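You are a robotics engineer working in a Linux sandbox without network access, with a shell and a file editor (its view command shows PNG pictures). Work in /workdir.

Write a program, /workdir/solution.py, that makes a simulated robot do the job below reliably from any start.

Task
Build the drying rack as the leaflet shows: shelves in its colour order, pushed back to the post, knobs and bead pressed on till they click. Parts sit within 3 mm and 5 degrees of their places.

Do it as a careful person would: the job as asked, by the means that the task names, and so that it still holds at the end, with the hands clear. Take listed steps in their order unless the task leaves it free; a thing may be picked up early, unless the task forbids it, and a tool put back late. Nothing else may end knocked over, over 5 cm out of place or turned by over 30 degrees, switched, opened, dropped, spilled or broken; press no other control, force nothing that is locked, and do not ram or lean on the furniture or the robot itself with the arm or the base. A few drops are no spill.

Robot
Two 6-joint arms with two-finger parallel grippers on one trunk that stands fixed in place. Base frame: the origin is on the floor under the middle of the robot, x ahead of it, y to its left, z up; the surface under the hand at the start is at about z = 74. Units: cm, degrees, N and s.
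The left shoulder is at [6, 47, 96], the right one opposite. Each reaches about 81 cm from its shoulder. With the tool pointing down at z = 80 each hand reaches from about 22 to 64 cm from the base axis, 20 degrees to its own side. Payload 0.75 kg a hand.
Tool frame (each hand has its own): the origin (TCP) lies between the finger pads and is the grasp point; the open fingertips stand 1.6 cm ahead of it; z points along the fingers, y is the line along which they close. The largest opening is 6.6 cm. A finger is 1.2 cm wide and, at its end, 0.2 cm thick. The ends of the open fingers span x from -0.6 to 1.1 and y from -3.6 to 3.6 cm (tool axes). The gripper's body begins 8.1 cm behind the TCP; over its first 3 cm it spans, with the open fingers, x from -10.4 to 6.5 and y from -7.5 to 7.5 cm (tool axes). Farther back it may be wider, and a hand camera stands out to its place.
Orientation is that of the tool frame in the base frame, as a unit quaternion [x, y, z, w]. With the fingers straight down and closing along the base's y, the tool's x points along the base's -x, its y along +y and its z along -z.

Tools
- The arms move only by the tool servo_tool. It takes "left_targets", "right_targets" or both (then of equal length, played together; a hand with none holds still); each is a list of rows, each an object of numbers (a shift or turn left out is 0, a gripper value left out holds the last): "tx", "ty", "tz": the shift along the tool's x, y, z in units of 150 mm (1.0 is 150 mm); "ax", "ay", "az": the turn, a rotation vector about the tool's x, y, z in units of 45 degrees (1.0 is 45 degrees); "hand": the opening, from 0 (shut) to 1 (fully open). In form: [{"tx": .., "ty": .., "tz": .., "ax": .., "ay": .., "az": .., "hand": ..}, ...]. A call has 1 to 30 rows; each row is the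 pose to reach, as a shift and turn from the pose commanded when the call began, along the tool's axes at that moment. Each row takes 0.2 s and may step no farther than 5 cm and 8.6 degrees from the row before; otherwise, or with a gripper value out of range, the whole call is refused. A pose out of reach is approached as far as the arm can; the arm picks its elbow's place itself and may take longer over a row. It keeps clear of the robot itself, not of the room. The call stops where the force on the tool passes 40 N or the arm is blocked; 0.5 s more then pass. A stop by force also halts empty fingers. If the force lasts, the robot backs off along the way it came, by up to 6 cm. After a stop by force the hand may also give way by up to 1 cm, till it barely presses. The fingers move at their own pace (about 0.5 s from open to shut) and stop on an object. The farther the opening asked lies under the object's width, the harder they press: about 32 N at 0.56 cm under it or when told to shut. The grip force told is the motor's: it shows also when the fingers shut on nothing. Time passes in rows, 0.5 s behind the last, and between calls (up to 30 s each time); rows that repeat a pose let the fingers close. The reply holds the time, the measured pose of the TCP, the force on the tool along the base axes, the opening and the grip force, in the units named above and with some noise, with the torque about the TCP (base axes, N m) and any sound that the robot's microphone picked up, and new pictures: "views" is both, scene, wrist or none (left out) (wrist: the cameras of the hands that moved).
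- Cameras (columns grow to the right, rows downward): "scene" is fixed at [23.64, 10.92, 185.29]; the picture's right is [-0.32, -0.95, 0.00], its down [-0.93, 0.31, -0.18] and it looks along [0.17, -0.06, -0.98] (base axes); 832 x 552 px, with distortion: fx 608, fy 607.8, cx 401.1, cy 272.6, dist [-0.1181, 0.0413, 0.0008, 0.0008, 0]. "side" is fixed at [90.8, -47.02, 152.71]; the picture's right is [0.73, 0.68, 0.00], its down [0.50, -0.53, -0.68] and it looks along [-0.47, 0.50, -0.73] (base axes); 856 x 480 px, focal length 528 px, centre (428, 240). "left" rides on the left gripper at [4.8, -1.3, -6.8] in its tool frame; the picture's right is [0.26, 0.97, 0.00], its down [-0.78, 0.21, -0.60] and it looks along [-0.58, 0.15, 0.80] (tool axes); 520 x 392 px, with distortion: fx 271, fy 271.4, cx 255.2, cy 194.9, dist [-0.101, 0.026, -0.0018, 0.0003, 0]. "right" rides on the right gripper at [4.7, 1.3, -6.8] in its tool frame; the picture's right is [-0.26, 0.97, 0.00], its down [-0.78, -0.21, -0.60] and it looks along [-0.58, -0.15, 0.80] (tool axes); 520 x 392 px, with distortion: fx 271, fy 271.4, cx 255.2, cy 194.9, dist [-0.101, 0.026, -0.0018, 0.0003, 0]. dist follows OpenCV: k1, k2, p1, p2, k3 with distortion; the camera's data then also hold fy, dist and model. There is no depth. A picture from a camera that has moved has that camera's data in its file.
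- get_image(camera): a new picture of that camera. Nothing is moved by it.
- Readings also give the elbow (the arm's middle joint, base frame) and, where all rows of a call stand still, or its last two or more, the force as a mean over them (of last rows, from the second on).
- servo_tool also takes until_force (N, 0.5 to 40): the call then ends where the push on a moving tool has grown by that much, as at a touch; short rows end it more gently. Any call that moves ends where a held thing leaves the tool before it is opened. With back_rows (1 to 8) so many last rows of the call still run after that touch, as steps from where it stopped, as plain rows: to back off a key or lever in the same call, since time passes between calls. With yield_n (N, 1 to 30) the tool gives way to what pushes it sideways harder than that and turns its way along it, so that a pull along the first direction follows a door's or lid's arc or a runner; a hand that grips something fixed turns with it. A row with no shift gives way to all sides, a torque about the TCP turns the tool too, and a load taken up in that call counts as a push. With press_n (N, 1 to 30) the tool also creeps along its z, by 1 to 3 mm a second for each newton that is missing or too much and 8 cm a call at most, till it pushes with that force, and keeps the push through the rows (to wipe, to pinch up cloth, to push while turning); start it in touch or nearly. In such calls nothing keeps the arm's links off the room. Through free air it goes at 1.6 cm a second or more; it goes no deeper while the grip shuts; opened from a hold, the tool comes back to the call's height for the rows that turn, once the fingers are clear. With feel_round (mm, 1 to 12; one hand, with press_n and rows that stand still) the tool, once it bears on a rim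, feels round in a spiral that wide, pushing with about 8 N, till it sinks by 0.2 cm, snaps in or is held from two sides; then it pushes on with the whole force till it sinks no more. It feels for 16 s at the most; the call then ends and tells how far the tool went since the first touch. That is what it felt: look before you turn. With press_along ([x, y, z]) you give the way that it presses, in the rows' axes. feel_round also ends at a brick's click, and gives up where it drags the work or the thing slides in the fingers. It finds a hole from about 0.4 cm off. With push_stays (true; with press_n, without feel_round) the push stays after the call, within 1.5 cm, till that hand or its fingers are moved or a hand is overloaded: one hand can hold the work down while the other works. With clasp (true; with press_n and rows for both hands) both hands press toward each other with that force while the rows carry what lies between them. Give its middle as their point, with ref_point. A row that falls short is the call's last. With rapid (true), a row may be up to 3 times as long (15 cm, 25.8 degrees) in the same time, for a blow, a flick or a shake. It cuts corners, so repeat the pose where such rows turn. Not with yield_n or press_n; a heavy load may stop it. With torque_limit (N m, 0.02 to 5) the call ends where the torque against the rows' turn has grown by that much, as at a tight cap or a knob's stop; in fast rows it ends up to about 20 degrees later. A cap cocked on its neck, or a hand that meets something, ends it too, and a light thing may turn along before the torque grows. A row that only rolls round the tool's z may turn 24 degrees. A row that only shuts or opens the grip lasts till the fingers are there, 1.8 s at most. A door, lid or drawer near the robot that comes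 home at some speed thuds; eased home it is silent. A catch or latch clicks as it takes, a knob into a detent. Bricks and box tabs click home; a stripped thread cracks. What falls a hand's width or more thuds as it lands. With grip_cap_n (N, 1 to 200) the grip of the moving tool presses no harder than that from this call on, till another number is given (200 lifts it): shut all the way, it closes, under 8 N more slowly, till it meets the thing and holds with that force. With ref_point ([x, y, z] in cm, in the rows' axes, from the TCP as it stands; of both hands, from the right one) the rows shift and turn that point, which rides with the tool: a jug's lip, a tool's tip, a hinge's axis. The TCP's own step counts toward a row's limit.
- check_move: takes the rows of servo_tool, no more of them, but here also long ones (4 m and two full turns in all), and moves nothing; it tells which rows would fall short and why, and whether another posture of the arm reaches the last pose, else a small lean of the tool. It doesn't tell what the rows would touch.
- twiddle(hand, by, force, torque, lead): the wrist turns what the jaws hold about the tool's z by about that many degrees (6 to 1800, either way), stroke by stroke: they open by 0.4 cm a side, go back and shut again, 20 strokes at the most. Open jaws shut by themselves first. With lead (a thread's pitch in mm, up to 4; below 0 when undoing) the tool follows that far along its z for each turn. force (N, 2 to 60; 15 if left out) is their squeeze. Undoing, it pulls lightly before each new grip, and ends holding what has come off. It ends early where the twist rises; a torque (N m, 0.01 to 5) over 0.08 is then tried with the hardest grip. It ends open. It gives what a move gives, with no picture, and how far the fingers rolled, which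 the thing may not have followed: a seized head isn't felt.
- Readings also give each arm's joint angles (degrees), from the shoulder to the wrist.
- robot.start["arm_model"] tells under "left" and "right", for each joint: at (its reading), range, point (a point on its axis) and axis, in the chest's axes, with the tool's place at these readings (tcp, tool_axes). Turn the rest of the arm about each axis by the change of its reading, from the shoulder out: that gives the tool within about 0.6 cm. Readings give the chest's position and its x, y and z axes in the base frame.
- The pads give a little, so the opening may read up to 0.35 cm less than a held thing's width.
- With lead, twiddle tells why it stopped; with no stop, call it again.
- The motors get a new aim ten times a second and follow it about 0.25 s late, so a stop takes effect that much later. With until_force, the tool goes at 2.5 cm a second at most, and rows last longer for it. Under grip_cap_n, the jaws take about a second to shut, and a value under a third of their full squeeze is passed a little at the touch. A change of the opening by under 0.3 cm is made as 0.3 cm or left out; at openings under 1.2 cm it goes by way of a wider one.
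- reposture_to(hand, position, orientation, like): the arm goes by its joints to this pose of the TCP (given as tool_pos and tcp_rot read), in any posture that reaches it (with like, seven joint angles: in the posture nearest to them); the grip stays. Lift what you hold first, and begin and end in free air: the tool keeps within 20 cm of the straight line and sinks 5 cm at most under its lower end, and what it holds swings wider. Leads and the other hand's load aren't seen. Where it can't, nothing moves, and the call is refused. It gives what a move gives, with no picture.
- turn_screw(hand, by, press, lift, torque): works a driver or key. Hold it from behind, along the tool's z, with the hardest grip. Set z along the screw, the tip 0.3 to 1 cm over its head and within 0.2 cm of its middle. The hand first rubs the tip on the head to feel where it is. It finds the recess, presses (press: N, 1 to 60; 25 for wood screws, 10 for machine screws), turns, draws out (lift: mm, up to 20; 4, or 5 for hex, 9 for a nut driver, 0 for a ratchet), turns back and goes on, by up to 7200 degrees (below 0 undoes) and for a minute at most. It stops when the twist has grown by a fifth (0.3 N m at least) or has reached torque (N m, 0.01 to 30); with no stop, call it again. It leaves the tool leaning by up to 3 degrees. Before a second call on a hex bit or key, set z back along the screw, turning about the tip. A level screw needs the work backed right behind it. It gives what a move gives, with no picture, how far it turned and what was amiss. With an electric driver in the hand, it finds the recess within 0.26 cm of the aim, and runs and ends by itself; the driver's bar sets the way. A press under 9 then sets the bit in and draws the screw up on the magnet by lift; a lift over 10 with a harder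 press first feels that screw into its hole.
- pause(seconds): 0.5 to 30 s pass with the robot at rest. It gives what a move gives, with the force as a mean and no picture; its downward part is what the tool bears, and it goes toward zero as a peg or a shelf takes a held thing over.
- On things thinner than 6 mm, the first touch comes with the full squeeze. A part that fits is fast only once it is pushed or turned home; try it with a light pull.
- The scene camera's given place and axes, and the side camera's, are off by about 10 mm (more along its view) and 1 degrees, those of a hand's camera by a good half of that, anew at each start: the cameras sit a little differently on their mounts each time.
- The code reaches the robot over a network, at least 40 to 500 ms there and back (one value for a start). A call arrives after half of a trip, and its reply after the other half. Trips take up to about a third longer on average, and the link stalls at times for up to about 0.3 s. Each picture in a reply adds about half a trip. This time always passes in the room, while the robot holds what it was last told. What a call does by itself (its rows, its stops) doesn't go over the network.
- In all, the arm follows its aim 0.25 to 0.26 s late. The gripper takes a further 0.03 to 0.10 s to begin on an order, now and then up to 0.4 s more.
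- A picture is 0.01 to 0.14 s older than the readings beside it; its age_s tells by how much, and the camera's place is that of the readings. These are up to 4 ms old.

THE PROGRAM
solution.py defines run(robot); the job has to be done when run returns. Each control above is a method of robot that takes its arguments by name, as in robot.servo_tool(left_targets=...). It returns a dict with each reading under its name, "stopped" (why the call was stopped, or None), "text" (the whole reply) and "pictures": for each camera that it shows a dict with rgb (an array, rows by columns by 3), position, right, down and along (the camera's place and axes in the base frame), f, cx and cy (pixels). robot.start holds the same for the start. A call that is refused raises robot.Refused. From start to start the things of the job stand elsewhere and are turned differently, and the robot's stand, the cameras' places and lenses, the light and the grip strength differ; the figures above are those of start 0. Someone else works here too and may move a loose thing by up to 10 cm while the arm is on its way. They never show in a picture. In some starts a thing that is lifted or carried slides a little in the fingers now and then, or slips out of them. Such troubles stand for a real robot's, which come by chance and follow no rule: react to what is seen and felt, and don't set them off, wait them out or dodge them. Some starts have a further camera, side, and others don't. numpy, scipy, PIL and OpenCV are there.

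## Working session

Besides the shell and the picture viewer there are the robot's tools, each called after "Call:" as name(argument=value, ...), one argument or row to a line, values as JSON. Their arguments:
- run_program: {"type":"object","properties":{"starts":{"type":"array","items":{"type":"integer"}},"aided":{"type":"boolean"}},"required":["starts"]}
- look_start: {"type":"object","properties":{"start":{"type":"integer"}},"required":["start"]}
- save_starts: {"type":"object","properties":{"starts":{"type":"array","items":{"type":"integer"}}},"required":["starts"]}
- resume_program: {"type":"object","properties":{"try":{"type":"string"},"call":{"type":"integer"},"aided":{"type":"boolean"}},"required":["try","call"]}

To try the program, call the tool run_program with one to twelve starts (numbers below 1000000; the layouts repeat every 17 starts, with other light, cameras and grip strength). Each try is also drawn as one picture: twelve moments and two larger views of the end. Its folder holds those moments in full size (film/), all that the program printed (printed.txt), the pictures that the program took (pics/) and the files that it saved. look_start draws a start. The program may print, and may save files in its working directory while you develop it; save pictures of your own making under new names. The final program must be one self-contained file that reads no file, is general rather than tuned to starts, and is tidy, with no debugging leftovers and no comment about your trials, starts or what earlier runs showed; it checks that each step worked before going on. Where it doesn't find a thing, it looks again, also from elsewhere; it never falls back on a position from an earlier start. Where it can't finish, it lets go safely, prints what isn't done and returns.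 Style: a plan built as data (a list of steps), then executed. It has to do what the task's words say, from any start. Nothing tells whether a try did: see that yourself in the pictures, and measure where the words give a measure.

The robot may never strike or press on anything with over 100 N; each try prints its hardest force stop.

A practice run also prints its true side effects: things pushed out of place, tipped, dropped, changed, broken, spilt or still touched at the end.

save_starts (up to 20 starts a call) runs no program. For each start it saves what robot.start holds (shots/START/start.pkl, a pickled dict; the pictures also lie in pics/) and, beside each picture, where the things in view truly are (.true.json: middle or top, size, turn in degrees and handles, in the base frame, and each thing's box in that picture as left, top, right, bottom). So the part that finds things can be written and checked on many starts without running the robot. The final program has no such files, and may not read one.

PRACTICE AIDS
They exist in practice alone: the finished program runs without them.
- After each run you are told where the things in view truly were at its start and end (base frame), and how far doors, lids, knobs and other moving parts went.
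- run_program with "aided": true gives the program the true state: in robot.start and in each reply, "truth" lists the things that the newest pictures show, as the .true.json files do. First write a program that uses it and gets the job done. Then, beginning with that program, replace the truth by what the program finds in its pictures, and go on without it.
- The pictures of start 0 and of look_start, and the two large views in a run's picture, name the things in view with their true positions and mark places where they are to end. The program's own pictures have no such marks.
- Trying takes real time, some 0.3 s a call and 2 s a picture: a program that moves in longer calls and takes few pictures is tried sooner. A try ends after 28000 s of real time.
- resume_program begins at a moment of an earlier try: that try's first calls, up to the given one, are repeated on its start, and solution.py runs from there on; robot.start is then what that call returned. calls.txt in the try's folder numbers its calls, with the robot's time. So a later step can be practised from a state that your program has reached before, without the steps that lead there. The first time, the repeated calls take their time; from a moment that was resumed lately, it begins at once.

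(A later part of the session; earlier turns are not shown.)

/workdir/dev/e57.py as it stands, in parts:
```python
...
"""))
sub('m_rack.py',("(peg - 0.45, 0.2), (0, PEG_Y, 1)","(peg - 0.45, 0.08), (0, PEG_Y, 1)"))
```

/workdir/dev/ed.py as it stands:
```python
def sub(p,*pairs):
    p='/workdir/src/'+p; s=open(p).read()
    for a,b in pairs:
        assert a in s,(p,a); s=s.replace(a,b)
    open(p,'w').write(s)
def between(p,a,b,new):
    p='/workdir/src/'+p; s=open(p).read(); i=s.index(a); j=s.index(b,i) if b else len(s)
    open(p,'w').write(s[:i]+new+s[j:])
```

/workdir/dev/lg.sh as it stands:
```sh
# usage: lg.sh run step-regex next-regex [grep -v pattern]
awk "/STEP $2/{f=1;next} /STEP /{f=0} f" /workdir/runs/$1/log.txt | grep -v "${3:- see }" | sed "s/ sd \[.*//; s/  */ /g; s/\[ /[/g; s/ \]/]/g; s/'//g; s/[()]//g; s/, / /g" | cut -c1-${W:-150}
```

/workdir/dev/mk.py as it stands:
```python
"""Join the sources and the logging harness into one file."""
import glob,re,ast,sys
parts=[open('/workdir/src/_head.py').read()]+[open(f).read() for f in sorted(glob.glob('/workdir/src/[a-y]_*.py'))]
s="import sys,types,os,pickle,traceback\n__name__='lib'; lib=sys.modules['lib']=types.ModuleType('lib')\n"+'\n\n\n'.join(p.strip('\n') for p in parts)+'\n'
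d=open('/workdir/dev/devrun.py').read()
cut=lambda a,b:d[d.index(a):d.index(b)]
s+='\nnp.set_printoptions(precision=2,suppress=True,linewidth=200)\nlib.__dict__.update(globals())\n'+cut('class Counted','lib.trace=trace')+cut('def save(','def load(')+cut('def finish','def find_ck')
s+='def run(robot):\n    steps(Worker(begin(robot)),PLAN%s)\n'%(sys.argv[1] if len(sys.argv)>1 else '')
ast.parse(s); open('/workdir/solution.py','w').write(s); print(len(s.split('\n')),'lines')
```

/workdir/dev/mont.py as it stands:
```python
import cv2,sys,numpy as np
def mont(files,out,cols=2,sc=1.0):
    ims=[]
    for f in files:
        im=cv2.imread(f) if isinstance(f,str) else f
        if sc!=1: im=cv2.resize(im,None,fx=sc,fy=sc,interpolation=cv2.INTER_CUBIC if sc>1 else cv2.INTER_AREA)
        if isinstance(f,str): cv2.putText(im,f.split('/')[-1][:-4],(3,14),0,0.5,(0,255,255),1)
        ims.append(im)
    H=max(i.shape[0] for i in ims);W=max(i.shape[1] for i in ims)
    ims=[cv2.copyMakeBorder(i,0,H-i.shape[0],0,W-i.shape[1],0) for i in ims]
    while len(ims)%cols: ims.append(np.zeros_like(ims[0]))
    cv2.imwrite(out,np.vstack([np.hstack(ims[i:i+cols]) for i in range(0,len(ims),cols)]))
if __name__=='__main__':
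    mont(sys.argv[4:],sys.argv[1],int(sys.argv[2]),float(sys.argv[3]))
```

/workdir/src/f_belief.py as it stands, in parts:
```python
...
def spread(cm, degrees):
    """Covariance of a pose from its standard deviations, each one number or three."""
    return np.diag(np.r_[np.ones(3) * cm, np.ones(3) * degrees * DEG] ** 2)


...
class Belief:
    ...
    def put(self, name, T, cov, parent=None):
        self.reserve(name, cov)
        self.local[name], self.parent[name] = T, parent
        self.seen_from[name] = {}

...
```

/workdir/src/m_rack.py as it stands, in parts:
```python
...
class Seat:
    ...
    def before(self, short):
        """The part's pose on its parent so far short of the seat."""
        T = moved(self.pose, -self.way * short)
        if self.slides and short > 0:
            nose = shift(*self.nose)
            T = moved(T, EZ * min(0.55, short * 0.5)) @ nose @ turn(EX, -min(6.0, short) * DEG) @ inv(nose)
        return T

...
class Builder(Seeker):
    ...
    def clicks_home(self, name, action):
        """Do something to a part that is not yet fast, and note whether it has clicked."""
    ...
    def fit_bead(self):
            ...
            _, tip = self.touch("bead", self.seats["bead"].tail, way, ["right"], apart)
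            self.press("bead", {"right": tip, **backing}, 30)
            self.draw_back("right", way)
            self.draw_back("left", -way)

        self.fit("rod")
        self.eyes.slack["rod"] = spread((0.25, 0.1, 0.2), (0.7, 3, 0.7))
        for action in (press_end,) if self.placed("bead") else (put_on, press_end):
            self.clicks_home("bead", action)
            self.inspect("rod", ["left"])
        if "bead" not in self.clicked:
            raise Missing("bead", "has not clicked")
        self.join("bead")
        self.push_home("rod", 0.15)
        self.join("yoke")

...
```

```bash
cd /workdir; W=150 bash dev/lg.sh 058_start171 "right panel" XXX | grep -B22 -A6 TROUBLE | head -40
```

```text
 162 300.5 see right right panel sup 0.55 n 493 far 14 sur 22 [0.23 -0.01 -0.12 0.42 0.64 0.56]
 162 300.5 see right nose sup 0.95 n 24 far 24 sur 23 [0.14 -0.04 -0.03 0.08 0.09 0.08]
 163 300.5 see left base sup 0.73 n 548 far 19 sur 0 [0.02 -0.02 0.06 0.06 -0.02 -0.1]
 163 300.5 see left right panel sup 0.66 n 672 far 22 sur 1 [0.04 -0.02 -0.03 0.12 0.32 0.14]
 163 300.5 see left nose sup 0.68 n 104 far 25 sur 2 [0.02 -0.01 -0.03 0.17 0.12 -0.02]
 163 300.5 nose 1.98 [-0.24 -0. -0.] [-0.08 0.27 0.11] [2.6 2.8 1.5] lean 0.00
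 164 303.7 nose 1.48 [-0.18 0.25 -0.] [0.52 0.03 0.03] [4.0 8.8 11.3] lean 0.00
 165 303.7 see right base sup 0.72 n 400 far 22 sur 0 [-0.01 0.02 -0.03 0.07 0.08 -0.02]
 165 303.7 see right right panel sup 0.58 n 484 far 14 sur 4 [-0.1 -0.08 -0.24 0.87 -0.23 -0.19]
 165 303.7 see right nose sup 0.98 n 23 far 24 sur 0 [-0.01 -0. -0. 0. -0.1 0.03]
 166 303.7 see left base sup 0.72 n 529 far 18 sur 0 [0.02 -0.03 0.09 0.02 -0.06 -0.11]
 166 303.7 see left right panel sup 0.61 n 666 far 22 sur 0 [0.03 0. 0.07 -0.16 0.23 0.09]
 166 303.7 see left nose sup 0.48 n 103 far 26 sur 1 [0.03 0.02 0.02 0.13 0.11 -0.02]
 166 303.7 nose 1.48 [-0.16 0.1 -0.] [0.14 -0.12 -0.] [4.0 8.8 11.3] lean 0.00
 167 311.0 note wiggled
 168 311.0 see right base sup 0.73 n 437 far 22 sur 6 [-0.09 -0.02 -0.07 0.1 -0.33 0.22]
 168 311.0 see right right panel sup 0.49 n 497 far 14 sur 58 [0.45 0.06 0. -0.19 1.2 1.]
 168 311.0 see right nose sup 0.95 n 23 far 24 sur 41 [0.41 -0.1 -0.08 0.25 0.55 0.37]
 169 311.0 see left base sup 0.70 n 546 far 18 sur 5 [-0.04 -0. 0.04 -0.1 -0.37 0.01]
 169 311.0 see left right panel sup 0.58 n 667 far 22 sur 28 [0.47 -0.16 0.04 0. 0.71 1.45]
 169 311.0 see left nose sup 0.49 n 59 far 26 sur 40 [0.04 -0.24 -0.15 0.36 -0.07 0.02]
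 169 311.0 nose 0.42 [0.47 -0.44 0.] [-0.92 -1.02 -0.98] [-6.0 -10.1 -2.7] lean 0.00
 169 311.0 TROUBLE the right panel cannot be seen in the fingers
 173 316.7 see right right panel sup 0.48 n 488 far 14 sur 0 [0.39 -0.09 -0.32 0.97 0.65 1.16]
 176 321.0 see right base sup 0.68 n 317 far 24 sur 0 [-0.04 -0.02 -0.07 0.11 -0.11 -0.01]
 176 321.0 see right right panel sup 0.48 n 494 far 14 sur 2 [0.04 0.14 0.16 -0.69 0.25 0.02]
 176 321.0 see right nose sup 0.79 n 24 far 24 sur 0 [-0.01 0. 0. -0.01 -0.07 -0.01]
 177 321.0 see left base sup 0.72 n 610 far 19 sur 1 [-0.01 -0.03 0.06 -0.05 -0.21 -0.01]
 177 321.0 see left right panel sup 0.70 n 705 far 21 sur 1 [0.11 -0.04 0.11 -0.32 0.48 0.31]
```

```bash
cd /workdir; W=150 bash dev/lg.sh 058_start164 "bead" XXX | grep -E "see \w+ (rod|yoke)|TROUBLE|miss|!|seat|press" | head -50 | cut -c1-110; python dev/mont.py v/m.jpg 2 0.7 runs/058_start164/ov/347_left.jpg runs/058_start164/ov/349_left.jpg
```

```text
 242 327.5 miss take [0.04 0.05 -0.07]
 248 336.2 see right rod sup 0.50 n 45 far 11 sur 5 [0.09 0.02 -0.12 -1.25 0.22 -0.42]
 249 336.2 see left rod sup 0.78 n 156 far 18 sur 3 [0.01 -0.07 -0.01 -0.21 -0.01 -0.56]
 251 339.1 see right rod sup 0.55 n 54 far 10 sur 1 [0.07 0.08 -0.07 -0.73 0.12 0.23]
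 252 339.1 see left rod sup 0.77 n 158 far 18 sur 1 [-0.01 -0.04 -0. -0.07 -0.12 -0.24]
 254 343.4 see left rod sup 0.74 n 89 far 11 sur 8 [0.06 -0.06 -0.18 -0.82 -0.11 -0.24]
 258 349.2 miss poke [-0.09 0.01 0.06]
 260 351.5 see right rod sup 0.51 n 56 far 11 sur 8 [0.04 -0.1 0.02 0.64 -0.15 0.3]
 262 353.7 see right rod sup 0.58 n 53 far 10 sur 26 [0.14 -0.11 -0.09 -0.88 0.28 -0.55]
 264 357.9 see right rod sup 0.65 n 55 far 10 sur 35 [0.16 0.24 -0.12 1.95 -0.65 1.31]
 266 359.8 see right rod sup 0.77 n 50 far 10 sur 6 [0.15 0.1 -0.28 0.16 -0.01 0.25]
 268 363.1 see right rod sup 0.49 n 61 far 9 sur 12 [0.06 0.31 -0.19 -2.46 0.45 0.59]
 270 365.7 see right rod sup 0.55 n 53 far 11 sur 11 [0.05 -0.17 0.06 0.59 -0.28 0.64]
 272 367.9 see right rod sup 0.63 n 61 far 9 sur 51 [0.13 -0.1 -0.07 -2.67 0.87 -0.79]
 274 372.0 see right rod sup 0.69 n 54 far 10 sur 28 [0.06 0.37 -0.37 3.62 -1.18 0.44]
 276 375.4 see right rod sup 0.60 n 58 far 10 sur 9 [0.16 0.25 -0.26 -1.35 0.21 0.93]
 278 378.4 see right rod sup 0.55 n 57 far 10 sur 1 [0.14 0.17 -0.1 -0.94 0.16 0.49]
 280 380.3 see right rod sup 0.64 n 52 far 10 sur 13 [0.04 -0.24 -0.26 1.06 -0.31 0.42]
 282 384.5 see right rod sup 0.64 n 55 far 10 sur 26 [0.15 0.3 -0.26 1.6 -0.65 1.09]
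 284 386.4 see right rod sup 0.81 n 54 far 11 sur 13 [0.16 0.14 -0.77 3.05 -0.18 -0.09]
 286 389.8 see right rod sup 0.51 n 57 far 9 sur 17 [0.07 0.19 -0.22 -3.17 0.74 0.26]
 288 392.4 see right rod sup 0.55 n 63 far 10 sur 7 [0.18 0.28 -0.04 -2.11 0.58 0.4]
 290 394.6 see right rod sup 0.54 n 53 far 10 sur 23 [0.1 -0.16 -0.16 -0.65 0.72 -0.41]
 292 398.8 see right rod sup 0.78 n 53 far 10 sur 24 [0.04 0.31 -0.04 0.98 -0.55 0.53]
 293 400.3 press 2 sunk 0.06 right [-0.08 0.06 -0.03 -0.22 -0.29 0.35] [-0.6 -3.2 -5.4] left [0.1  -0.12 0.08 
 294 401.6 press 4 sunk 0.13 right [-0.01 0.07 0.04 -0.06 -0.36 -0.01] [2.3 -2.9 -3.2] left [-0.01 -0.1  0.05 
 298 406.9 see right rod sup 0.69 n 40 far 14 sur 5 [0.01 0.1 0. 0.43 -0.16 0.24]
 298 406.9 seat bead [0.01 0.01 0.24 -2.56 0.45 0.24]
 301 410.0 see left yoke sup 0.72 n 150 far 14 sur 3 [-0.13 0.1 -0.02 -0.37 -0.02 -0.39]
 301 410.0 see left rod sup 0.69 n 90 far 11 sur 17 [-0.03 0.16 0.54 -0.45 -0.04 -0.05]
 301 410.0 seat rod [-0.22 0.06 0.39 1.91 3.51 -0.31]
 303 411.6 see left rod sup 0.76 n 89 far 12 sur 4 [-0.03 -0.06 0.26 0.18 0.02 -0.06]
 308 418.3 miss poke [-0.06 0.01 -0.12]
 315 426.2 miss poke [-0.15 0.21 0.09]
 316 427.6 press 2 sunk 0.07 right [0.19 0.06 0.17 0.14 -0.47 -0.13] [0.1 -2.8 -3.4] left [0.12 -0.02 0.16 -0.
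 317 428.9 press 4 sunk 0.02 right [-0.05 -0.05 -0.09 0.08 -0.04 -0.18] [10.8 3.9 0.3] left [0.07 -0.06 0.07 0
 318 430.3 press 6 sunk 0.06 right [0.02 0.04 0.05 -0.03 -0.61 0.42] [4.6 -2.8 -2.1] left [-0.03 -0.06 0.01 -0
 319 431.6 press 8 sunk 0.09 right [0.02 0.02 0.09 0.15 -0.32 -0.09] [0.2 -9.1 -4.3] left [-0.05 -0.03 -0.01 0
 320 433.0 press 10 sunk 0.11 right [-0.08 0.02 -0.03 0.07 -0.19 -0.22] [4.0 -8.2 -2.3] left [0.09 -0.09 0.02 
 321 434.4 press 12 sunk 0.21 right [-0.08 0.09 0.06 0.16 -0.25 -0.33] [0.9 -13.0 -4.6] left [-0.06 -0.09 -0.0
 322 435.7 ! servo_tool None {heard: snap}
 322 435.7 press 14 sunk 0.29 right [0.03 0.07 0.11 0.3  -0.68 -0.61] [9.7 -9.2 -1.2] left [-0.16 -0.08 -0.03 
 328 443.7 see left yoke sup 0.77 n 143 far 15 sur 3 [0.01 -0.02 -0.06 -0.05 -0.1 -0.67]
 328 443.7 see left rod sup 0.71 n 90 far 13 sur 2 [-0.02 0.16 0.23 0.21 0.03 -0.14]
 328 443.7 seat rod [-0.33 0.06 0.39 1.95 3.27 -0.25]
 330 445.3 see left rod sup 0.71 n 88 far 12 sur 5 [0. -0.06 0.16 -0.33 -0.06 -0.18]
 334 451.2 miss poke [-0.06 -0.07 0.06]
 337 454.3 see left yoke sup 0.76 n 154 far 15 sur 1 [-0.06 0.03 -0.08 0.02 0.03 -0.52]
 337 454.3 see left rod sup 0.75 n 88 far 12 sur 2 [-0.04 0.2 0.19 -0.05 -0.01 -0.15]
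 337 454.3 seat rod [-0.31 0.05 0.35 2.03 3.47 -0.26]
```

View /workdir/v/m.jpg

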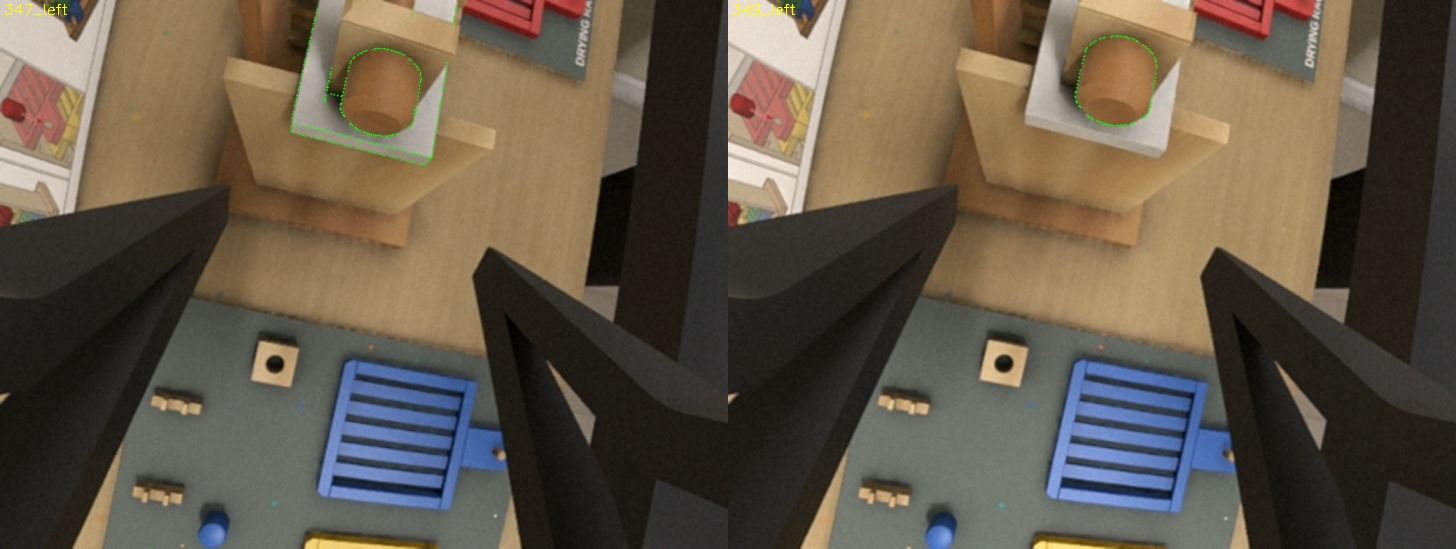

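```bash
cd /workdir; sed -n '/def put/,/def /p' src/f_belief.py; cd dev; cat > e58.py <<'E'
from ed import *
sub('m_rack.py',("""            self.clicks_home("bead", action)
""","""            self.clicks_home("bead", action)
            self.belief.put("rod", self.seats["rod"].before(0.1), spread((0.2, 0.06, 0.06), 0.4), "yoke")
"""))
E
python e58.py; cd ..; rm -rf src_bak_059; cp -r src src_bak_059; cd dev; python mk.py
```

```text
    def put(self, name, T, cov, parent=None):
        self.reserve(name, cov)
        self.local[name], self.parent[name] = T, parent
        self.seen_from[name] = {}

    def loosen(self, name, cov):
3468 lines
```

Call:
run_program(
  starts=[172,173,174,175,176,177,178,179,180,181,182,183],
)

```text
start 172: the program ran to its end; ended at 74 s after 36 calls; force stops 0; side effects: dry side0 is still touched; picture: runs/059_start172/film.png
truly, at the start (base frame, cm): rack base middle [44.8, 6.2, 75.0], turned 25.0 degrees; side panel middle [54.0, 48.1, 85.4], turned -90.0 degrees; side panel middle [54.0, -34.1, 85.4], turned 90.0 degrees; stop post middle [50.5, 24.5, 82.1], turned -90.0 degrees; yoke middle [56.8, -20.0, 76.0], turned -90.0 degrees; handle rod middle [57.1, 32.9, 76.1], turned 0.0 degrees; slatted shelf middle [37.2, 28.7, 75.5], turned -90.0 degrees; slatted shelf middle [37.2, -29.3, 75.5], turned -90.0 degrees; slatted shelf middle [37.0, 47.7, 75.5], turned -29.0 degrees; slatted shelf middle [37.2, -14.7, 75.5], turned -90.0 degrees; end bead middle [50.1, -10.5, 75.7], turned -180.0 degrees; shelf knob middle [62.2, 39.1, 75.0], turned 90.0 degrees; shelf knob middle [50.0, -18.0, 75.5], turned 90.0 degrees; shelf knob middle [51.4, 39.9, 75.5], turned -62.0 degrees; shelf knob middle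 [48.9, -23.8, 75.5], turned 118.0 degrees; rack board middle [44.0, -22.0, 75.1], turned -90.0 degrees
truly, at the end (base frame, cm): rack base middle [41.3, 4.2, 75.0], turned -81.0 degrees; side panel middle [39.6, 10.0, 89.2], turned -81.0 degrees; side panel middle [54.0, -34.1, 85.4], turned 90.0 degrees; stop post middle [50.5, 24.5, 82.1], turned -90.0 degrees; yoke middle [56.8, -20.0, 76.0], turned -90.0 degrees; handle rod middle [57.1, 32.9, 76.1], turned 0.0 degrees; slatted shelf middle [37.2, 28.7, 75.5], turned -90.0 degrees; slatted shelf middle [37.2, -29.3, 75.5], turned -90.0 degrees; slatted shelf middle [37.0, 47.7, 75.5], turned -29.0 degrees; slatted shelf middle [37.2, -14.7, 75.5], turned -90.0 degrees; end bead middle [50.1, -10.5, 75.7], turned -180.0 degrees; shelf knob middle [62.2, 39.1, 75.0], turned 90.0 degrees; shelf knob middle [50.0, -18.0, 75.5], turned 90.0 degrees; shelf knob middle [51.4, 39.9, 75.5], turned -62.0 degrees; shelf knob middle [48.9, -23.8, 75.5], turned 118.0 degrees; rack board middle [44.0, -22.0, 75.1], turned -90.0 degrees
crashed fit the left panel KeyError('nose')

start 173: the program ran to its end; ended at 136 s after 75 calls; force stops 0; side effects: dry side0 is still touched; picture: runs/059_start173/film.png
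truly, at the start (base frame, cm): rack base middle [46.5, 12.6, 75.0], turned 178.0 degrees; side panel middle [54.0, 53.1, 85.4], turned -90.0 degrees; side panel middle [54.0, -29.1, 85.4], turned 90.0 degrees; stop post middle [50.5, 29.5, 82.1], turned -90.0 degrees; yoke middle [56.8, -15.0, 76.0], turned -90.0 degrees; handle rod middle [57.1, 37.9, 76.1], turned 0.0 degrees; slatted shelf middle [37.2, 33.7, 75.5], turned -90.0 degrees; slatted shelf middle [37.2, -24.3, 75.5], turned -90.0 degrees; slatted shelf middle [36.0, 56.8, 75.5], turned 91.0 degrees; slatted shelf middle [36.6, -4.9, 75.5], turned -178.0 degrees; end bead middle [50.2, -5.5, 75.7], turned -180.0 degrees; shelf knob middle [63.2, 36.9, 74.9], turned 53.0 degrees; shelf knob middle [53.9, -1.3, 75.3], turned -67.0 degrees; shelf knob middle [76.9, 51.4, 74.9], turned -135.0 degrees; shelf knob middle [55.1, -34.6, 74.9], turned 7.0 degrees; rack board middle [44.0, -17.0, 75.1], turned -90.0 degrees
truly, at the end (base frame, cm): rack base middle [45.1, 9.2, 75.0], turned -83.0 degrees; side panel middle [43.6, 15.2, 88.7], turned -83.0 degrees; side panel middle [54.0, -29.1, 85.4], turned 90.0 degrees; stop post middle [50.5, 29.5, 82.1], turned -90.0 degrees; yoke middle [56.8, -15.0, 76.0], turned -90.0 degrees; handle rod middle [57.1, 37.9, 76.1], turned 0.0 degrees; slatted shelf middle [37.2, 33.7, 75.5], turned -90.0 degrees; slatted shelf middle [37.2, -24.3, 75.5], turned -90.0 degrees; slatted shelf middle [36.0, 56.8, 75.5], turned 91.0 degrees; slatted shelf middle [38.4, -9.7, 75.5], turned 90.0 degrees; end bead middle [50.2, -5.5, 75.7], turned -180.0 degrees; shelf knob middle [63.2, 36.9, 74.9], turned 53.0 degrees; shelf knob middle [53.9, -1.3, 75.3], turned -67.0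 degrees; shelf knob middle [76.9, 51.4, 74.9], turned -135.0 degrees; shelf knob middle [55.1, -34.6, 74.9], turned 7.0 degrees; rack board middle [44.0, -17.0, 75.1], turned -90.0 degrees
crashed fit the left panel KeyError('nose')

start 174: the program ran to its end; ended at 98 s after 53 calls; force stops 0; side effects: dry side0 is still touched; picture: runs/059_start174/film.png
truly, at the start (base frame, cm): rack base middle [40.5, 7.5, 75.0], turned 22.0 degrees; side panel middle [49.0, 48.1, 85.4], turned -90.0 degrees; side panel middle [49.0, -34.1, 85.4], turned 90.0 degrees; stop post middle [45.5, 24.5, 82.1], turned -90.0 degrees; yoke middle [51.8, -20.0, 76.0], turned -90.0 degrees; handle rod middle [52.1, 32.9, 76.1], turned 0.0 degrees; slatted shelf middle [32.2, 28.7, 75.5], turned -90.0 degrees; slatted shelf middle [34.0, -40.3, 75.4], turned -23.0 degrees; slatted shelf middle [29.5, 52.5, 75.5], turned 176.0 degrees; slatted shelf middle [28.5, -13.2, 75.5], turned -4.0 degrees; end bead middle [45.1, -10.5, 75.7], turned -180.0 degrees; shelf knob middle [63.3, 38.9, 74.9], turned 38.0 degrees; shelf knob middle [37.7, -19.1, 75.5], turned 104.0 degrees; shelf knob middle [68.9, 32.5, 74.9], turned 83.0 degrees; shelf knob middle [31.0, -28.2, 75.5], turned 166.0 degrees; rack board middle [39.0, -22.0, 75.1], turned -90.0 degrees
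truly, at the end (base frame, cm): rack base middle [45.6, 5.3, 75.0], turned -71.0 degrees; side panel middle [42.8, 10.8, 88.6], turned -71.0 degrees; side panel middle [49.0, -34.1, 85.4], turned 90.0 degrees; stop post middle [45.5, 24.5, 82.1], turned -90.0 degrees; yoke middle [51.8, -20.0, 76.0], turned -90.0 degrees; handle rod middle [52.1, 32.9, 76.1], turned 0.0 degrees; slatted shelf middle [32.2, 28.7, 75.5], turned -90.0 degrees; slatted shelf middle [34.0, -40.3, 75.4], turned -23.0 degrees; slatted shelf middle [29.5, 52.5, 75.5], turned 176.0 degrees; slatted shelf middle [28.5, -13.2, 75.5], turned -4.0 degrees; end bead middle [45.1, -10.5, 75.7], turned -180.0 degrees; shelf knob middle [63.3, 38.9, 74.9], turned 38.0 degrees; shelf knob middle [37.7, -19.1, 75.5], turned 104.0 degrees; shelf knob middle [68.9, 32.5, 74.9], turned 83.0 degrees; shelf knob middle [31.0, -28.2, 75.5], turned 166.0 degrees; rack board middle [39.0, -22.0, 75.1], turned -90.0 degrees
crashed fit the left panel KeyError('nose')

start 175: the program ran to its end; ended at 99 s after 40 calls; force stops 0; side effects: dry side0 is still touched; picture: runs/059_start175/film.png
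truly, at the start (base frame, cm): rack base middle [46.0, -8.6, 75.0], turned -116.0 degrees; side panel middle [53.6, 32.9, 85.4], turned -88.0 degrees; side panel middle [54.0, -49.1, 85.4], turned 90.0 degrees; stop post middle [50.8, 9.2, 82.1], turned -88.0 degrees; yoke middle [56.8, -35.0, 76.0], turned -90.0 degrees; handle rod middle [57.1, 17.8, 76.1], turned 2.0 degrees; slatted shelf middle [37.4, 13.1, 75.5], turned -88.0 degrees; slatted shelf middle [40.1, -48.3, 75.5], turned -176.0 degrees; slatted shelf middle [37.3, 31.8, 75.5], turned -95.0 degrees; slatted shelf middle [37.2, -29.7, 75.5], turned -90.0 degrees; end bead middle [50.2, -25.5, 75.7], turned -180.0 degrees; shelf knob middle [51.5, 26.5, 75.5], turned 163.0 degrees; shelf knob middle [55.0, -22.8, 75.5], turned -125.0 degrees; shelf knob middle [67.2, 24.3, 74.9], turned -119.0 degrees; shelf knob middle [53.3, -54.0, 74.9], turned 22.0 degrees; rack board middle [43.9, 20.5, 75.1], turned -88.0 degrees
truly, at the end (base frame, cm): rack base middle [40.2, -8.0, 75.0], turned -93.0 degrees; side panel middle [39.7, -2.4, 88.9], turned -93.0 degrees; side panel middle [54.0, -49.1, 85.4], turned 90.0 degrees; stop post middle [50.8, 9.2, 82.1], turned -88.0 degrees; yoke middle [56.8, -35.0, 76.0], turned -90.0 degrees; handle rod middle [57.1, 17.8, 76.1], turned 2.0 degrees; slatted shelf middle [37.4, 13.1, 75.5], turned -88.0 degrees; slatted shelf middle [40.1, -48.3, 75.5], turned -176.0 degrees; slatted shelf middle [37.3, 31.8, 75.5], turned -95.0 degrees; slatted shelf middle [37.2, -29.7, 75.5], turned -90.0 degrees; end bead middle [50.2, -25.5, 75.7], turned -180.0 degrees; shelf knob middle [51.5, 26.5, 75.5], turned 163.0 degrees; shelf knob middle [55.0, -22.8, 75.5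], turned -125.0 degrees; shelf knob middle [67.2, 24.3, 74.9], turned -119.0 degrees; shelf knob middle [53.3, -54.0, 74.9], turned 22.0 degrees; rack board middle [44.0, -37.0, 75.1], turned -90.0 degrees
crashed fit the left panel KeyError('nose')

start 176: the program ran to its end; ended at 129 s after 51 calls; force stops 0; side effects: dry side0 is still touched; picture: runs/059_start176/film.png
truly, at the start (base frame, cm): rack base middle [49.5, -9.5, 75.0], turned 179.0 degrees; side panel middle [54.0, 33.1, 85.4], turned -90.0 degrees; side panel middle [54.0, -49.1, 85.4], turned 90.0 degrees; stop post middle [50.5, 9.5, 82.1], turned -90.0 degrees; yoke middle [56.8, -35.0, 76.0], turned -90.0 degrees; handle rod middle [57.1, 17.9, 76.1], turned 0.0 degrees; slatted shelf middle [34.4, 12.6, 75.5], turned -171.0 degrees; slatted shelf middle [39.9, -53.1, 75.5], turned 176.0 degrees; slatted shelf middle [37.0, 34.0, 75.5], turned -166.0 degrees; slatted shelf middle [37.2, -29.7, 75.5], turned -90.0 degrees; end bead middle [50.2, -25.5, 75.7], turned -180.0 degrees; shelf knob middle [53.1, 21.9, 75.5], turned -84.0 degrees; shelf knob middle [34.6, -17.9, 74.9], turned 59.0 degrees; shelf knob middle [61.6, 18.5, 75.2], turned -117.0 degrees; shelf knob middle [48.4, -37.0, 75.5], turned 33.0 degrees; rack board middle [44.0, 21.0, 75.1], turned -90.0 degrees
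truly, at the end (base frame, cm): rack base middle [39.1, -6.1, 75.0], turned -91.0 degrees; side panel middle [38.5, -0.2, 89.0], turned -91.0 degrees; side panel middle [54.0, -49.1, 85.4], turned 90.0 degrees; stop post middle [50.5, 9.5, 82.1], turned -90.0 degrees; yoke middle [56.8, -35.0, 76.0], turned -90.0 degrees; handle rod middle [57.1, 17.9, 76.1], turned 0.0 degrees; slatted shelf middle [34.4, 12.6, 75.5], turned -171.0 degrees; slatted shelf middle [39.9, -53.1, 75.5], turned 176.0 degrees; slatted shelf middle [37.0, 34.0, 75.5], turned -166.0 degrees; slatted shelf middle [37.2, -29.7, 75.5], turned -90.0 degrees; end bead middle [50.2, -25.5, 75.7], turned -180.0 degrees; shelf knob middle [53.1, 21.9, 75.5], turned -84.0 degrees; shelf knob middle [34.6, -17.9, 74.9], turned 59.0 degrees; shelf knob middle [61.6, 18.5, 75.2], turned -117.0 degrees; shelf knob middle [48.4, -37.0, 75.5], turned 33.0 degrees; rack board middle [44.0, 21.0, 75.1], turned -90.0 degrees
crashed fit the left panel KeyError('nose')

start 177: the program ran to its end; ended at 157 s after 87 calls; force stops 0; side effects: dry side0 is still touched; picture: runs/059_start177/film.png
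truly, at the start (base frame, cm): rack base middle [54.6, -2.6, 75.0], turned -92.0 degrees; side panel middle [54.6, 39.6, 85.4], turned -88.0 degrees; side panel middle [54.0, -44.1, 85.4], turned 90.0 degrees; stop post middle [52.0, 15.9, 82.1], turned -88.0 degrees; yoke middle [56.8, -30.0, 76.0], turned -90.0 degrees; handle rod middle [58.3, 24.5, 76.1], turned 2.0 degrees; slatted shelf middle [35.2, 14.3, 75.5], turned -3.0 degrees; slatted shelf middle [38.8, -42.9, 75.5], turned -157.0 degrees; slatted shelf middle [38.6, 34.7, 75.5], turned 148.0 degrees; slatted shelf middle [37.2, -24.7, 75.5], turned -90.0 degrees; end bead middle [50.1, -20.5, 75.7], turned -180.0 degrees; shelf knob middle [52.6, 27.7, 75.5], turned -98.0 degrees; shelf knob middle [50.3, -16.0, 75.2], turned -6.0 degrees; shelf knob middle [58.6, 36.1, 75.5], turned -66.0 degrees; shelf knob middle [50.0, -36.0, 75.5], turned 90.0 degrees; rack board middle [44.0, -32.0, 75.1], turned -90.0 degrees
truly, at the end (base frame, cm): rack base middle [41.9, 0.2, 75.0], turned -84.0 degrees; side panel middle [40.9, 6.0, 89.1], turned -83.0 degrees; side panel middle [54.0, -44.1, 85.4], turned 90.0 degrees; stop post middle [52.0, 15.9, 82.1], turned -88.0 degrees; yoke middle [56.8, -30.0, 76.0], turned -90.0 degrees; handle rod middle [58.3, 24.5, 76.1], turned 2.0 degrees; slatted shelf middle [42.7, 19.7, 75.5], turned -46.0 degrees; slatted shelf middle [38.8, -42.9, 75.5], turned -157.0 degrees; slatted shelf middle [38.6, 34.7, 75.5], turned 148.0 degrees; slatted shelf middle [37.2, -24.7, 75.5], turned -90.0 degrees; end bead middle [50.1, -20.5, 75.7], turned -180.0 degrees; shelf knob middle [52.6, 27.7, 75.5], turned -98.0 degrees; shelf knob middle [50.3, -16.0, 75.2],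 turned -6.0 degrees; shelf knob middle [58.6, 36.1, 75.5], turned -66.0 degrees; shelf knob middle [50.0, -36.0, 75.5], turned 90.0 degrees; rack board middle [45.1, 27.1, 75.1], turned -88.0 degrees
crashed fit the left panel KeyError('nose')

start 178: the program ran to its end; ended at 127 s after 51 calls; force stops 0; side effects: dry side0 is still touched; picture: runs/059_start178/film.png
truly, at the start (base frame, cm): rack base middle [47.0, 5.0, 75.0], turned 7.0 degrees; side panel middle [49.0, 48.1, 85.4], turned -90.0 degrees; side panel middle [49.0, -34.1, 85.4], turned 90.0 degrees; stop post middle [45.5, 24.5, 82.1], turned -90.0 degrees; yoke middle [51.8, -20.0, 76.0], turned -90.0 degrees; handle rod middle [52.1, 32.9, 76.1], turned 0.0 degrees; slatted shelf middle [32.2, 28.7, 75.5], turned -90.0 degrees; slatted shelf middle [32.2, -29.3, 75.5], turned -90.0 degrees; slatted shelf middle [32.2, 43.3, 75.5], turned -90.0 degrees; slatted shelf middle [32.2, -14.7, 75.5], turned -90.0 degrees; end bead middle [45.1, -10.5, 75.7], turned -180.0 degrees; shelf knob middle [56.4, 37.0, 75.2], turned 108.0 degrees; shelf knob middle [45.0, -18.0, 75.5], turned 90.0 degrees; shelf knob middle [71.3, 35.4, 74.9], turned -176.0 degrees; shelf knob middle [43.5, -21.9, 75.5], turned 147.0 degrees; rack board middle [39.0, 36.0, 75.1], turned -90.0 degrees
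truly, at the end (base frame, cm): rack base middle [41.1, 4.4, 75.0], turned -87.0 degrees; side panel middle [40.3, 10.3, 89.2], turned -87.0 degrees; side panel middle [49.0, -34.1, 85.4], turned 90.0 degrees; stop post middle [45.5, 24.5, 82.1], turned -90.0 degrees; yoke middle [51.8, -20.0, 76.0], turned -90.0 degrees; handle rod middle [52.1, 32.9, 76.1], turned 0.0 degrees; slatted shelf middle [32.2, 28.7, 75.5], turned -90.0 degrees; slatted shelf middle [32.2, -29.3, 75.5], turned -90.0 degrees; slatted shelf middle [32.2, 43.3, 75.5], turned -90.0 degrees; slatted shelf middle [32.2, -14.7, 75.5], turned -90.0 degrees; end bead middle [45.1, -10.5, 75.7], turned -180.0 degrees; shelf knob middle [56.4, 37.0, 75.2], turned 108.0 degrees; shelf knob middle [45.0, -18.0, 75.5], turned 90.0 degrees; shelf knob middle [71.3, 35.4, 74.9], turned -176.0 degrees; shelf knob middle [43.5, -21.9, 75.5], turned 147.0 degrees; rack board middle [39.0, -22.0, 75.1], turned -90.0 degrees
crashed fit the left panel KeyError('nose')

start 179: the program ran to its end; ended at 138 s after 67 calls; force stops 0; side effects: dry side0 is still touched; picture: runs/059_start179/film.png
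truly, at the start (base frame, cm): rack base middle [41.2, -5.2, 75.0], turned 16.0 degrees; side panel middle [49.0, 38.1, 85.4], turned -90.0 degrees; side panel middle [49.0, -44.1, 85.4], turned 90.0 degrees; stop post middle [45.5, 14.5, 82.1], turned -90.0 degrees; yoke middle [51.8, -30.0, 76.0], turned -90.0 degrees; handle rod middle [52.1, 22.9, 76.1], turned 0.0 degrees; slatted shelf middle [32.2, 18.7, 75.5], turned -90.0 degrees; slatted shelf middle [31.5, -40.8, 75.5], turned -166.0 degrees; slatted shelf middle [31.5, 39.2, 75.5], turned -159.0 degrees; slatted shelf middle [32.2, -24.7, 75.5], turned -90.0 degrees; end bead middle [45.2, -20.5, 75.7], turned -180.0 degrees; shelf knob middle [48.1, 29.5, 75.5], turned 117.0 degrees; shelf knob middle [43.1, -27.6, 75.5], turned -152.0 degrees; shelf knob middle [56.3, 12.9, 75.2], turned -53.0 degrees; shelf knob middle [43.1, -48.7, 74.9], turned -56.0 degrees; rack board middle [39.0, -32.0, 75.1], turned -90.0 degrees
truly, at the end (base frame, cm): rack base middle [40.7, -1.0, 75.0], turned -80.0 degrees; side panel middle [38.7, 4.8, 88.4], turned -81.0 degrees; side panel middle [49.0, -44.1, 85.4], turned 90.0 degrees; stop post middle [45.5, 14.5, 82.1], turned -90.0 degrees; yoke middle [51.8, -30.0, 76.0], turned -90.0 degrees; handle rod middle [52.1, 22.9, 76.1], turned 0.0 degrees; slatted shelf middle [32.2, 18.7, 75.5], turned -90.0 degrees; slatted shelf middle [31.5, -40.8, 75.5], turned -166.0 degrees; slatted shelf middle [31.5, 39.2, 75.5], turned -159.0 degrees; slatted shelf middle [32.2, -24.7, 75.5], turned -90.0 degrees; end bead middle [45.2, -20.5, 75.7], turned -180.0 degrees; shelf knob middle [48.1, 29.5, 75.5], turned 117.0 degrees; shelf knob middle [43.1, -27.6,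 75.5], turned -152.0 degrees; shelf knob middle [56.3, 12.9, 75.2], turned -53.0 degrees; shelf knob middle [43.1, -48.7, 74.9], turned -56.0 degrees; rack board middle [39.0, -32.0, 75.1], turned -90.0 degrees
crashed fit the left panel KeyError('nose')

start 180: the program ran to its end; ended at 106 s after 45 calls; force stops 0; side effects: dry side0 is still touched; picture: runs/059_start180/film.png
truly, at the start (base frame, cm): rack base middle [52.6, -4.9, 75.0], turned 10.0 degrees; side panel middle [54.0, 38.1, 85.4], turned -90.0 degrees; side panel middle [54.0, -44.1, 85.4], turned 90.0 degrees; stop post middle [50.5, 14.5, 82.1], turned -90.0 degrees; yoke middle [56.8, -30.0, 76.0], turned -90.0 degrees; handle rod middle [57.1, 22.9, 76.1], turned 0.0 degrees; slatted shelf middle [40.2, 17.3, 75.5], turned -171.0 degrees; slatted shelf middle [37.2, -39.3, 75.5], turned -90.0 degrees; slatted shelf middle [37.2, 33.3, 75.5], turned -90.0 degrees; slatted shelf middle [37.2, -24.7, 75.5], turned -90.0 degrees; end bead middle [50.1, -20.5, 75.7], turned -180.0 degrees; shelf knob middle [61.9, 33.8, 74.9], turned 72.0 degrees; shelf knob middle [64.1, -19.3, 74.9], turned 2.0 degrees; shelf knob middle [52.5, 18.4, 75.5], turned 52.0 degrees; shelf knob middle [40.4, -49.7, 74.9], turned 127.0 degrees; rack board middle [44.0, -32.0, 75.1], turned -90.0 degrees
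truly, at the end (base frame, cm): rack base middle [40.1, -1.2, 75.0], turned -82.0 degrees; side panel middle [38.0, 4.6, 88.5], turned -82.0 degrees; side panel middle [54.0, -44.1, 85.4], turned 90.0 degrees; stop post middle [50.5, 14.5, 82.1], turned -90.0 degrees; yoke middle [56.8, -30.0, 76.0], turned -90.0 degrees; handle rod middle [57.1, 22.9, 76.1], turned 0.0 degrees; slatted shelf middle [40.2, 17.3, 75.5], turned -171.0 degrees; slatted shelf middle [37.2, -39.3, 75.5], turned -90.0 degrees; slatted shelf middle [37.2, 33.3, 75.5], turned -90.0 degrees; slatted shelf middle [37.2, -24.7, 75.5], turned -90.0 degrees; end bead middle [50.1, -20.5, 75.7], turned -180.0 degrees; shelf knob middle [61.9, 33.8, 74.9], turned 72.0 degrees; shelf knob middle [64.1, -19.3, 74.9], turned 2.0 degrees; shelf knob middle [52.5, 18.4, 75.5], turned 52.0 degrees; shelf knob middle [40.4, -49.7, 74.9], turned 127.0 degrees; rack board middle [44.0, 26.0, 75.1], turned -90.0 degrees
crashed fit the left panel KeyError('nose')

start 181: the program ran to its end; ended at 85 s after 41 calls; force stops 0; side effects: dry side0 is still touched; picture: runs/059_start181/film.png
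truly, at the start (base frame, cm): rack base middle [43.4, 7.0, 75.0], turned 160.0 degrees; side panel middle [49.0, 48.1, 85.4], turned -90.0 degrees; side panel middle [49.0, -34.1, 85.4], turned 90.0 degrees; stop post middle [45.5, 24.5, 82.1], turned -90.0 degrees; yoke middle [51.8, -20.0, 76.0], turned -90.0 degrees; handle rod middle [52.1, 32.9, 76.1], turned 0.0 degrees; slatted shelf middle [32.2, 28.7, 75.5], turned -90.0 degrees; slatted shelf middle [34.2, -38.2, 75.5], turned -3.0 degrees; slatted shelf middle [32.2, 43.3, 75.5], turned -90.0 degrees; slatted shelf middle [32.2, -14.7, 75.5], turned -90.0 degrees; end bead middle [45.1, -10.5, 75.7], turned -180.0 degrees; shelf knob middle [47.4, 38.0, 75.5], turned -103.0 degrees; shelf knob middle [54.0, -7.3, 75.5], turned -46.0 degrees; shelf knob middle [72.5, 32.2, 74.9], turned 45.0 degrees; shelf knob middle [38.9, -25.0, 75.5], turned -81.0 degrees; rack board middle [39.0, 36.0, 75.1], turned -90.0 degrees
truly, at the end (base frame, cm): rack base middle [41.3, 4.5, 75.0], turned -84.0 degrees; side panel middle [39.8, 10.3, 88.5], turned -85.0 degrees; side panel middle [49.0, -34.1, 85.4], turned 90.0 degrees; stop post middle [45.5, 24.5, 82.1], turned -90.0 degrees; yoke middle [51.8, -20.0, 76.0], turned -90.0 degrees; handle rod middle [52.1, 32.9, 76.1], turned 0.0 degrees; slatted shelf middle [32.2, 28.7, 75.5], turned -90.0 degrees; slatted shelf middle [34.2, -38.2, 75.5], turned -3.0 degrees; slatted shelf middle [32.2, 43.3, 75.5], turned -90.0 degrees; slatted shelf middle [32.2, -14.7, 75.5], turned -90.0 degrees; end bead middle [45.1, -10.5, 75.7], turned -180.0 degrees; shelf knob middle [47.4, 38.0, 75.5], turned -103.0 degrees; shelf knob middle [54.0, -7.3, 75.5], turned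 -46.0 degrees; shelf knob middle [72.5, 32.2, 74.9], turned 45.0 degrees; shelf knob middle [38.9, -25.0, 75.5], turned -81.0 degrees; rack board middle [39.0, -22.0, 75.1], turned -90.0 degrees
crashed fit the left panel KeyError('nose')

start 182: the program ran to its end; ended at 119 s after 69 calls; force stops 0; side effects: dry side0 is still touched; picture: runs/059_start182/film.png
truly, at the start (base frame, cm): rack base middle [55.7, -1.0, 75.0], turned -92.0 degrees; side panel middle [54.3, 38.0, 85.4], turned -88.0 degrees; side panel middle [53.2, -44.5, 85.4], turned 90.0 degrees; stop post middle [51.4, 14.3, 82.1], turned -88.0 degrees; yoke middle [56.0, -30.4, 76.0], turned -90.0 degrees; handle rod middle [57.7, 22.9, 76.1], turned 2.0 degrees; slatted shelf middle [38.0, 18.2, 75.5], turned -88.0 degrees; slatted shelf middle [36.4, -39.8, 75.5], turned -90.0 degrees; slatted shelf middle [38.5, 36.3, 75.5], turned -148.0 degrees; slatted shelf middle [34.9, -20.5, 75.5], turned 1.0 degrees; end bead middle [49.3, -20.9, 75.7], turned -180.0 degrees; shelf knob middle [59.1, 11.1, 75.5], turned -125.0 degrees; shelf knob middle [43.8, -21.2, 75.5], turned -125.0 degrees; shelf knob middle [75.3, 36.0, 74.9], turned -13.0 degrees; shelf knob middle [49.4, -39.6, 75.5], turned 121.0 degrees; rack board middle [44.6, 25.7, 75.1], turned -88.0 degrees
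truly, at the end (base frame, cm): rack base middle [40.2, -0.6, 75.0], turned -91.0 degrees; side panel middle [39.8, 5.3, 89.1], turned -92.0 degrees; side panel middle [53.2, -44.5, 85.4], turned 90.0 degrees; stop post middle [51.4, 14.3, 82.1], turned -88.0 degrees; yoke middle [56.0, -30.4, 76.0], turned -90.0 degrees; handle rod middle [57.7, 22.9, 76.1], turned 2.0 degrees; slatted shelf middle [38.0, 18.2, 75.5], turned -88.0 degrees; slatted shelf middle [36.4, -39.8, 75.5], turned -90.0 degrees; slatted shelf middle [38.5, 36.3, 75.5], turned -148.0 degrees; slatted shelf middle [34.9, -20.5, 75.5], turned 1.0 degrees; end bead middle [49.3, -20.9, 75.7], turned -180.0 degrees; shelf knob middle [59.1, 11.1, 75.5], turned -125.0 degrees; shelf knob middle [43.8, -21.2, 75.5], turned -125.0 degrees; shelf knob middle [75.3, 36.0, 74.9], turned -13.0 degrees; shelf knob middle [49.4, -39.6, 75.5], turned 121.0 degrees; rack board middle [44.6, 25.7, 75.1], turned -88.0 degrees
crashed fit the left panel KeyError('nose')

start 183: the program ran to its end; ended at 115 s after 58 calls; force stops 0; side effects: dry side0 is still touched; picture: runs/059_start183/film.png
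truly, at the start (base frame, cm): rack base middle [50.4, -1.1, 75.0], turned -80.0 degrees; side panel middle [54.0, 38.1, 85.4], turned -90.0 degrees; side panel middle [54.0, -44.1, 85.4], turned 90.0 degrees; stop post middle [50.5, 14.5, 82.1], turned -90.0 degrees; yoke middle [56.8, -30.0, 76.0], turned -90.0 degrees; handle rod middle [57.1, 22.9, 76.1], turned 0.0 degrees; slatted shelf middle [37.2, 18.7, 75.5], turned -90.0 degrees; slatted shelf middle [36.1, -47.6, 75.5], turned 164.0 degrees; slatted shelf middle [36.7, 37.4, 75.5], turned -10.0 degrees; slatted shelf middle [37.5, -21.4, 75.5], turned 96.0 degrees; end bead middle [50.1, -20.5, 75.7], turned -180.0 degrees; shelf knob middle [58.7, 34.6, 75.5], turned -99.0 degrees; shelf knob middle [49.3, -25.0, 75.5], turned -65.0 degrees; shelf knob middle [51.6, 33.8, 75.5], turned -142.0 degrees; shelf knob middle [48.4, -37.5, 75.5], turned -13.0 degrees; rack board middle [44.0, 26.0, 75.1], turned -90.0 degrees
truly, at the end (base frame, cm): rack base middle [39.6, -0.5, 75.0], turned -90.0 degrees; side panel middle [38.6, 5.4, 89.5], turned -90.0 degrees; side panel middle [54.0, -44.1, 85.4], turned 90.0 degrees; stop post middle [50.5, 14.5, 82.1], turned -90.0 degrees; yoke middle [56.8, -30.0, 76.0], turned -90.0 degrees; handle rod middle [57.1, 22.9, 76.1], turned 0.0 degrees; slatted shelf middle [37.2, 18.7, 75.5], turned -90.0 degrees; slatted shelf middle [36.1, -47.6, 75.5], turned 164.0 degrees; slatted shelf middle [36.7, 37.4, 75.5], turned -10.0 degrees; slatted shelf middle [37.5, -21.4, 75.5], turned 96.0 degrees; end bead middle [50.1, -20.5, 75.7], turned -180.0 degrees; shelf knob middle [58.7, 34.6, 75.5], turned -99.0 degrees; shelf knob middle [49.3, -25.0, 75.5],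 turned -65.0 degrees; shelf knob middle [51.6, 33.8, 75.5], turned -141.0 degrees; shelf knob middle [48.4, -37.5, 75.5], turned -13.0 degrees; rack board middle [44.0, 26.0, 75.1], turned -90.0 degrees
crashed fit the left panel KeyError('nose')
```

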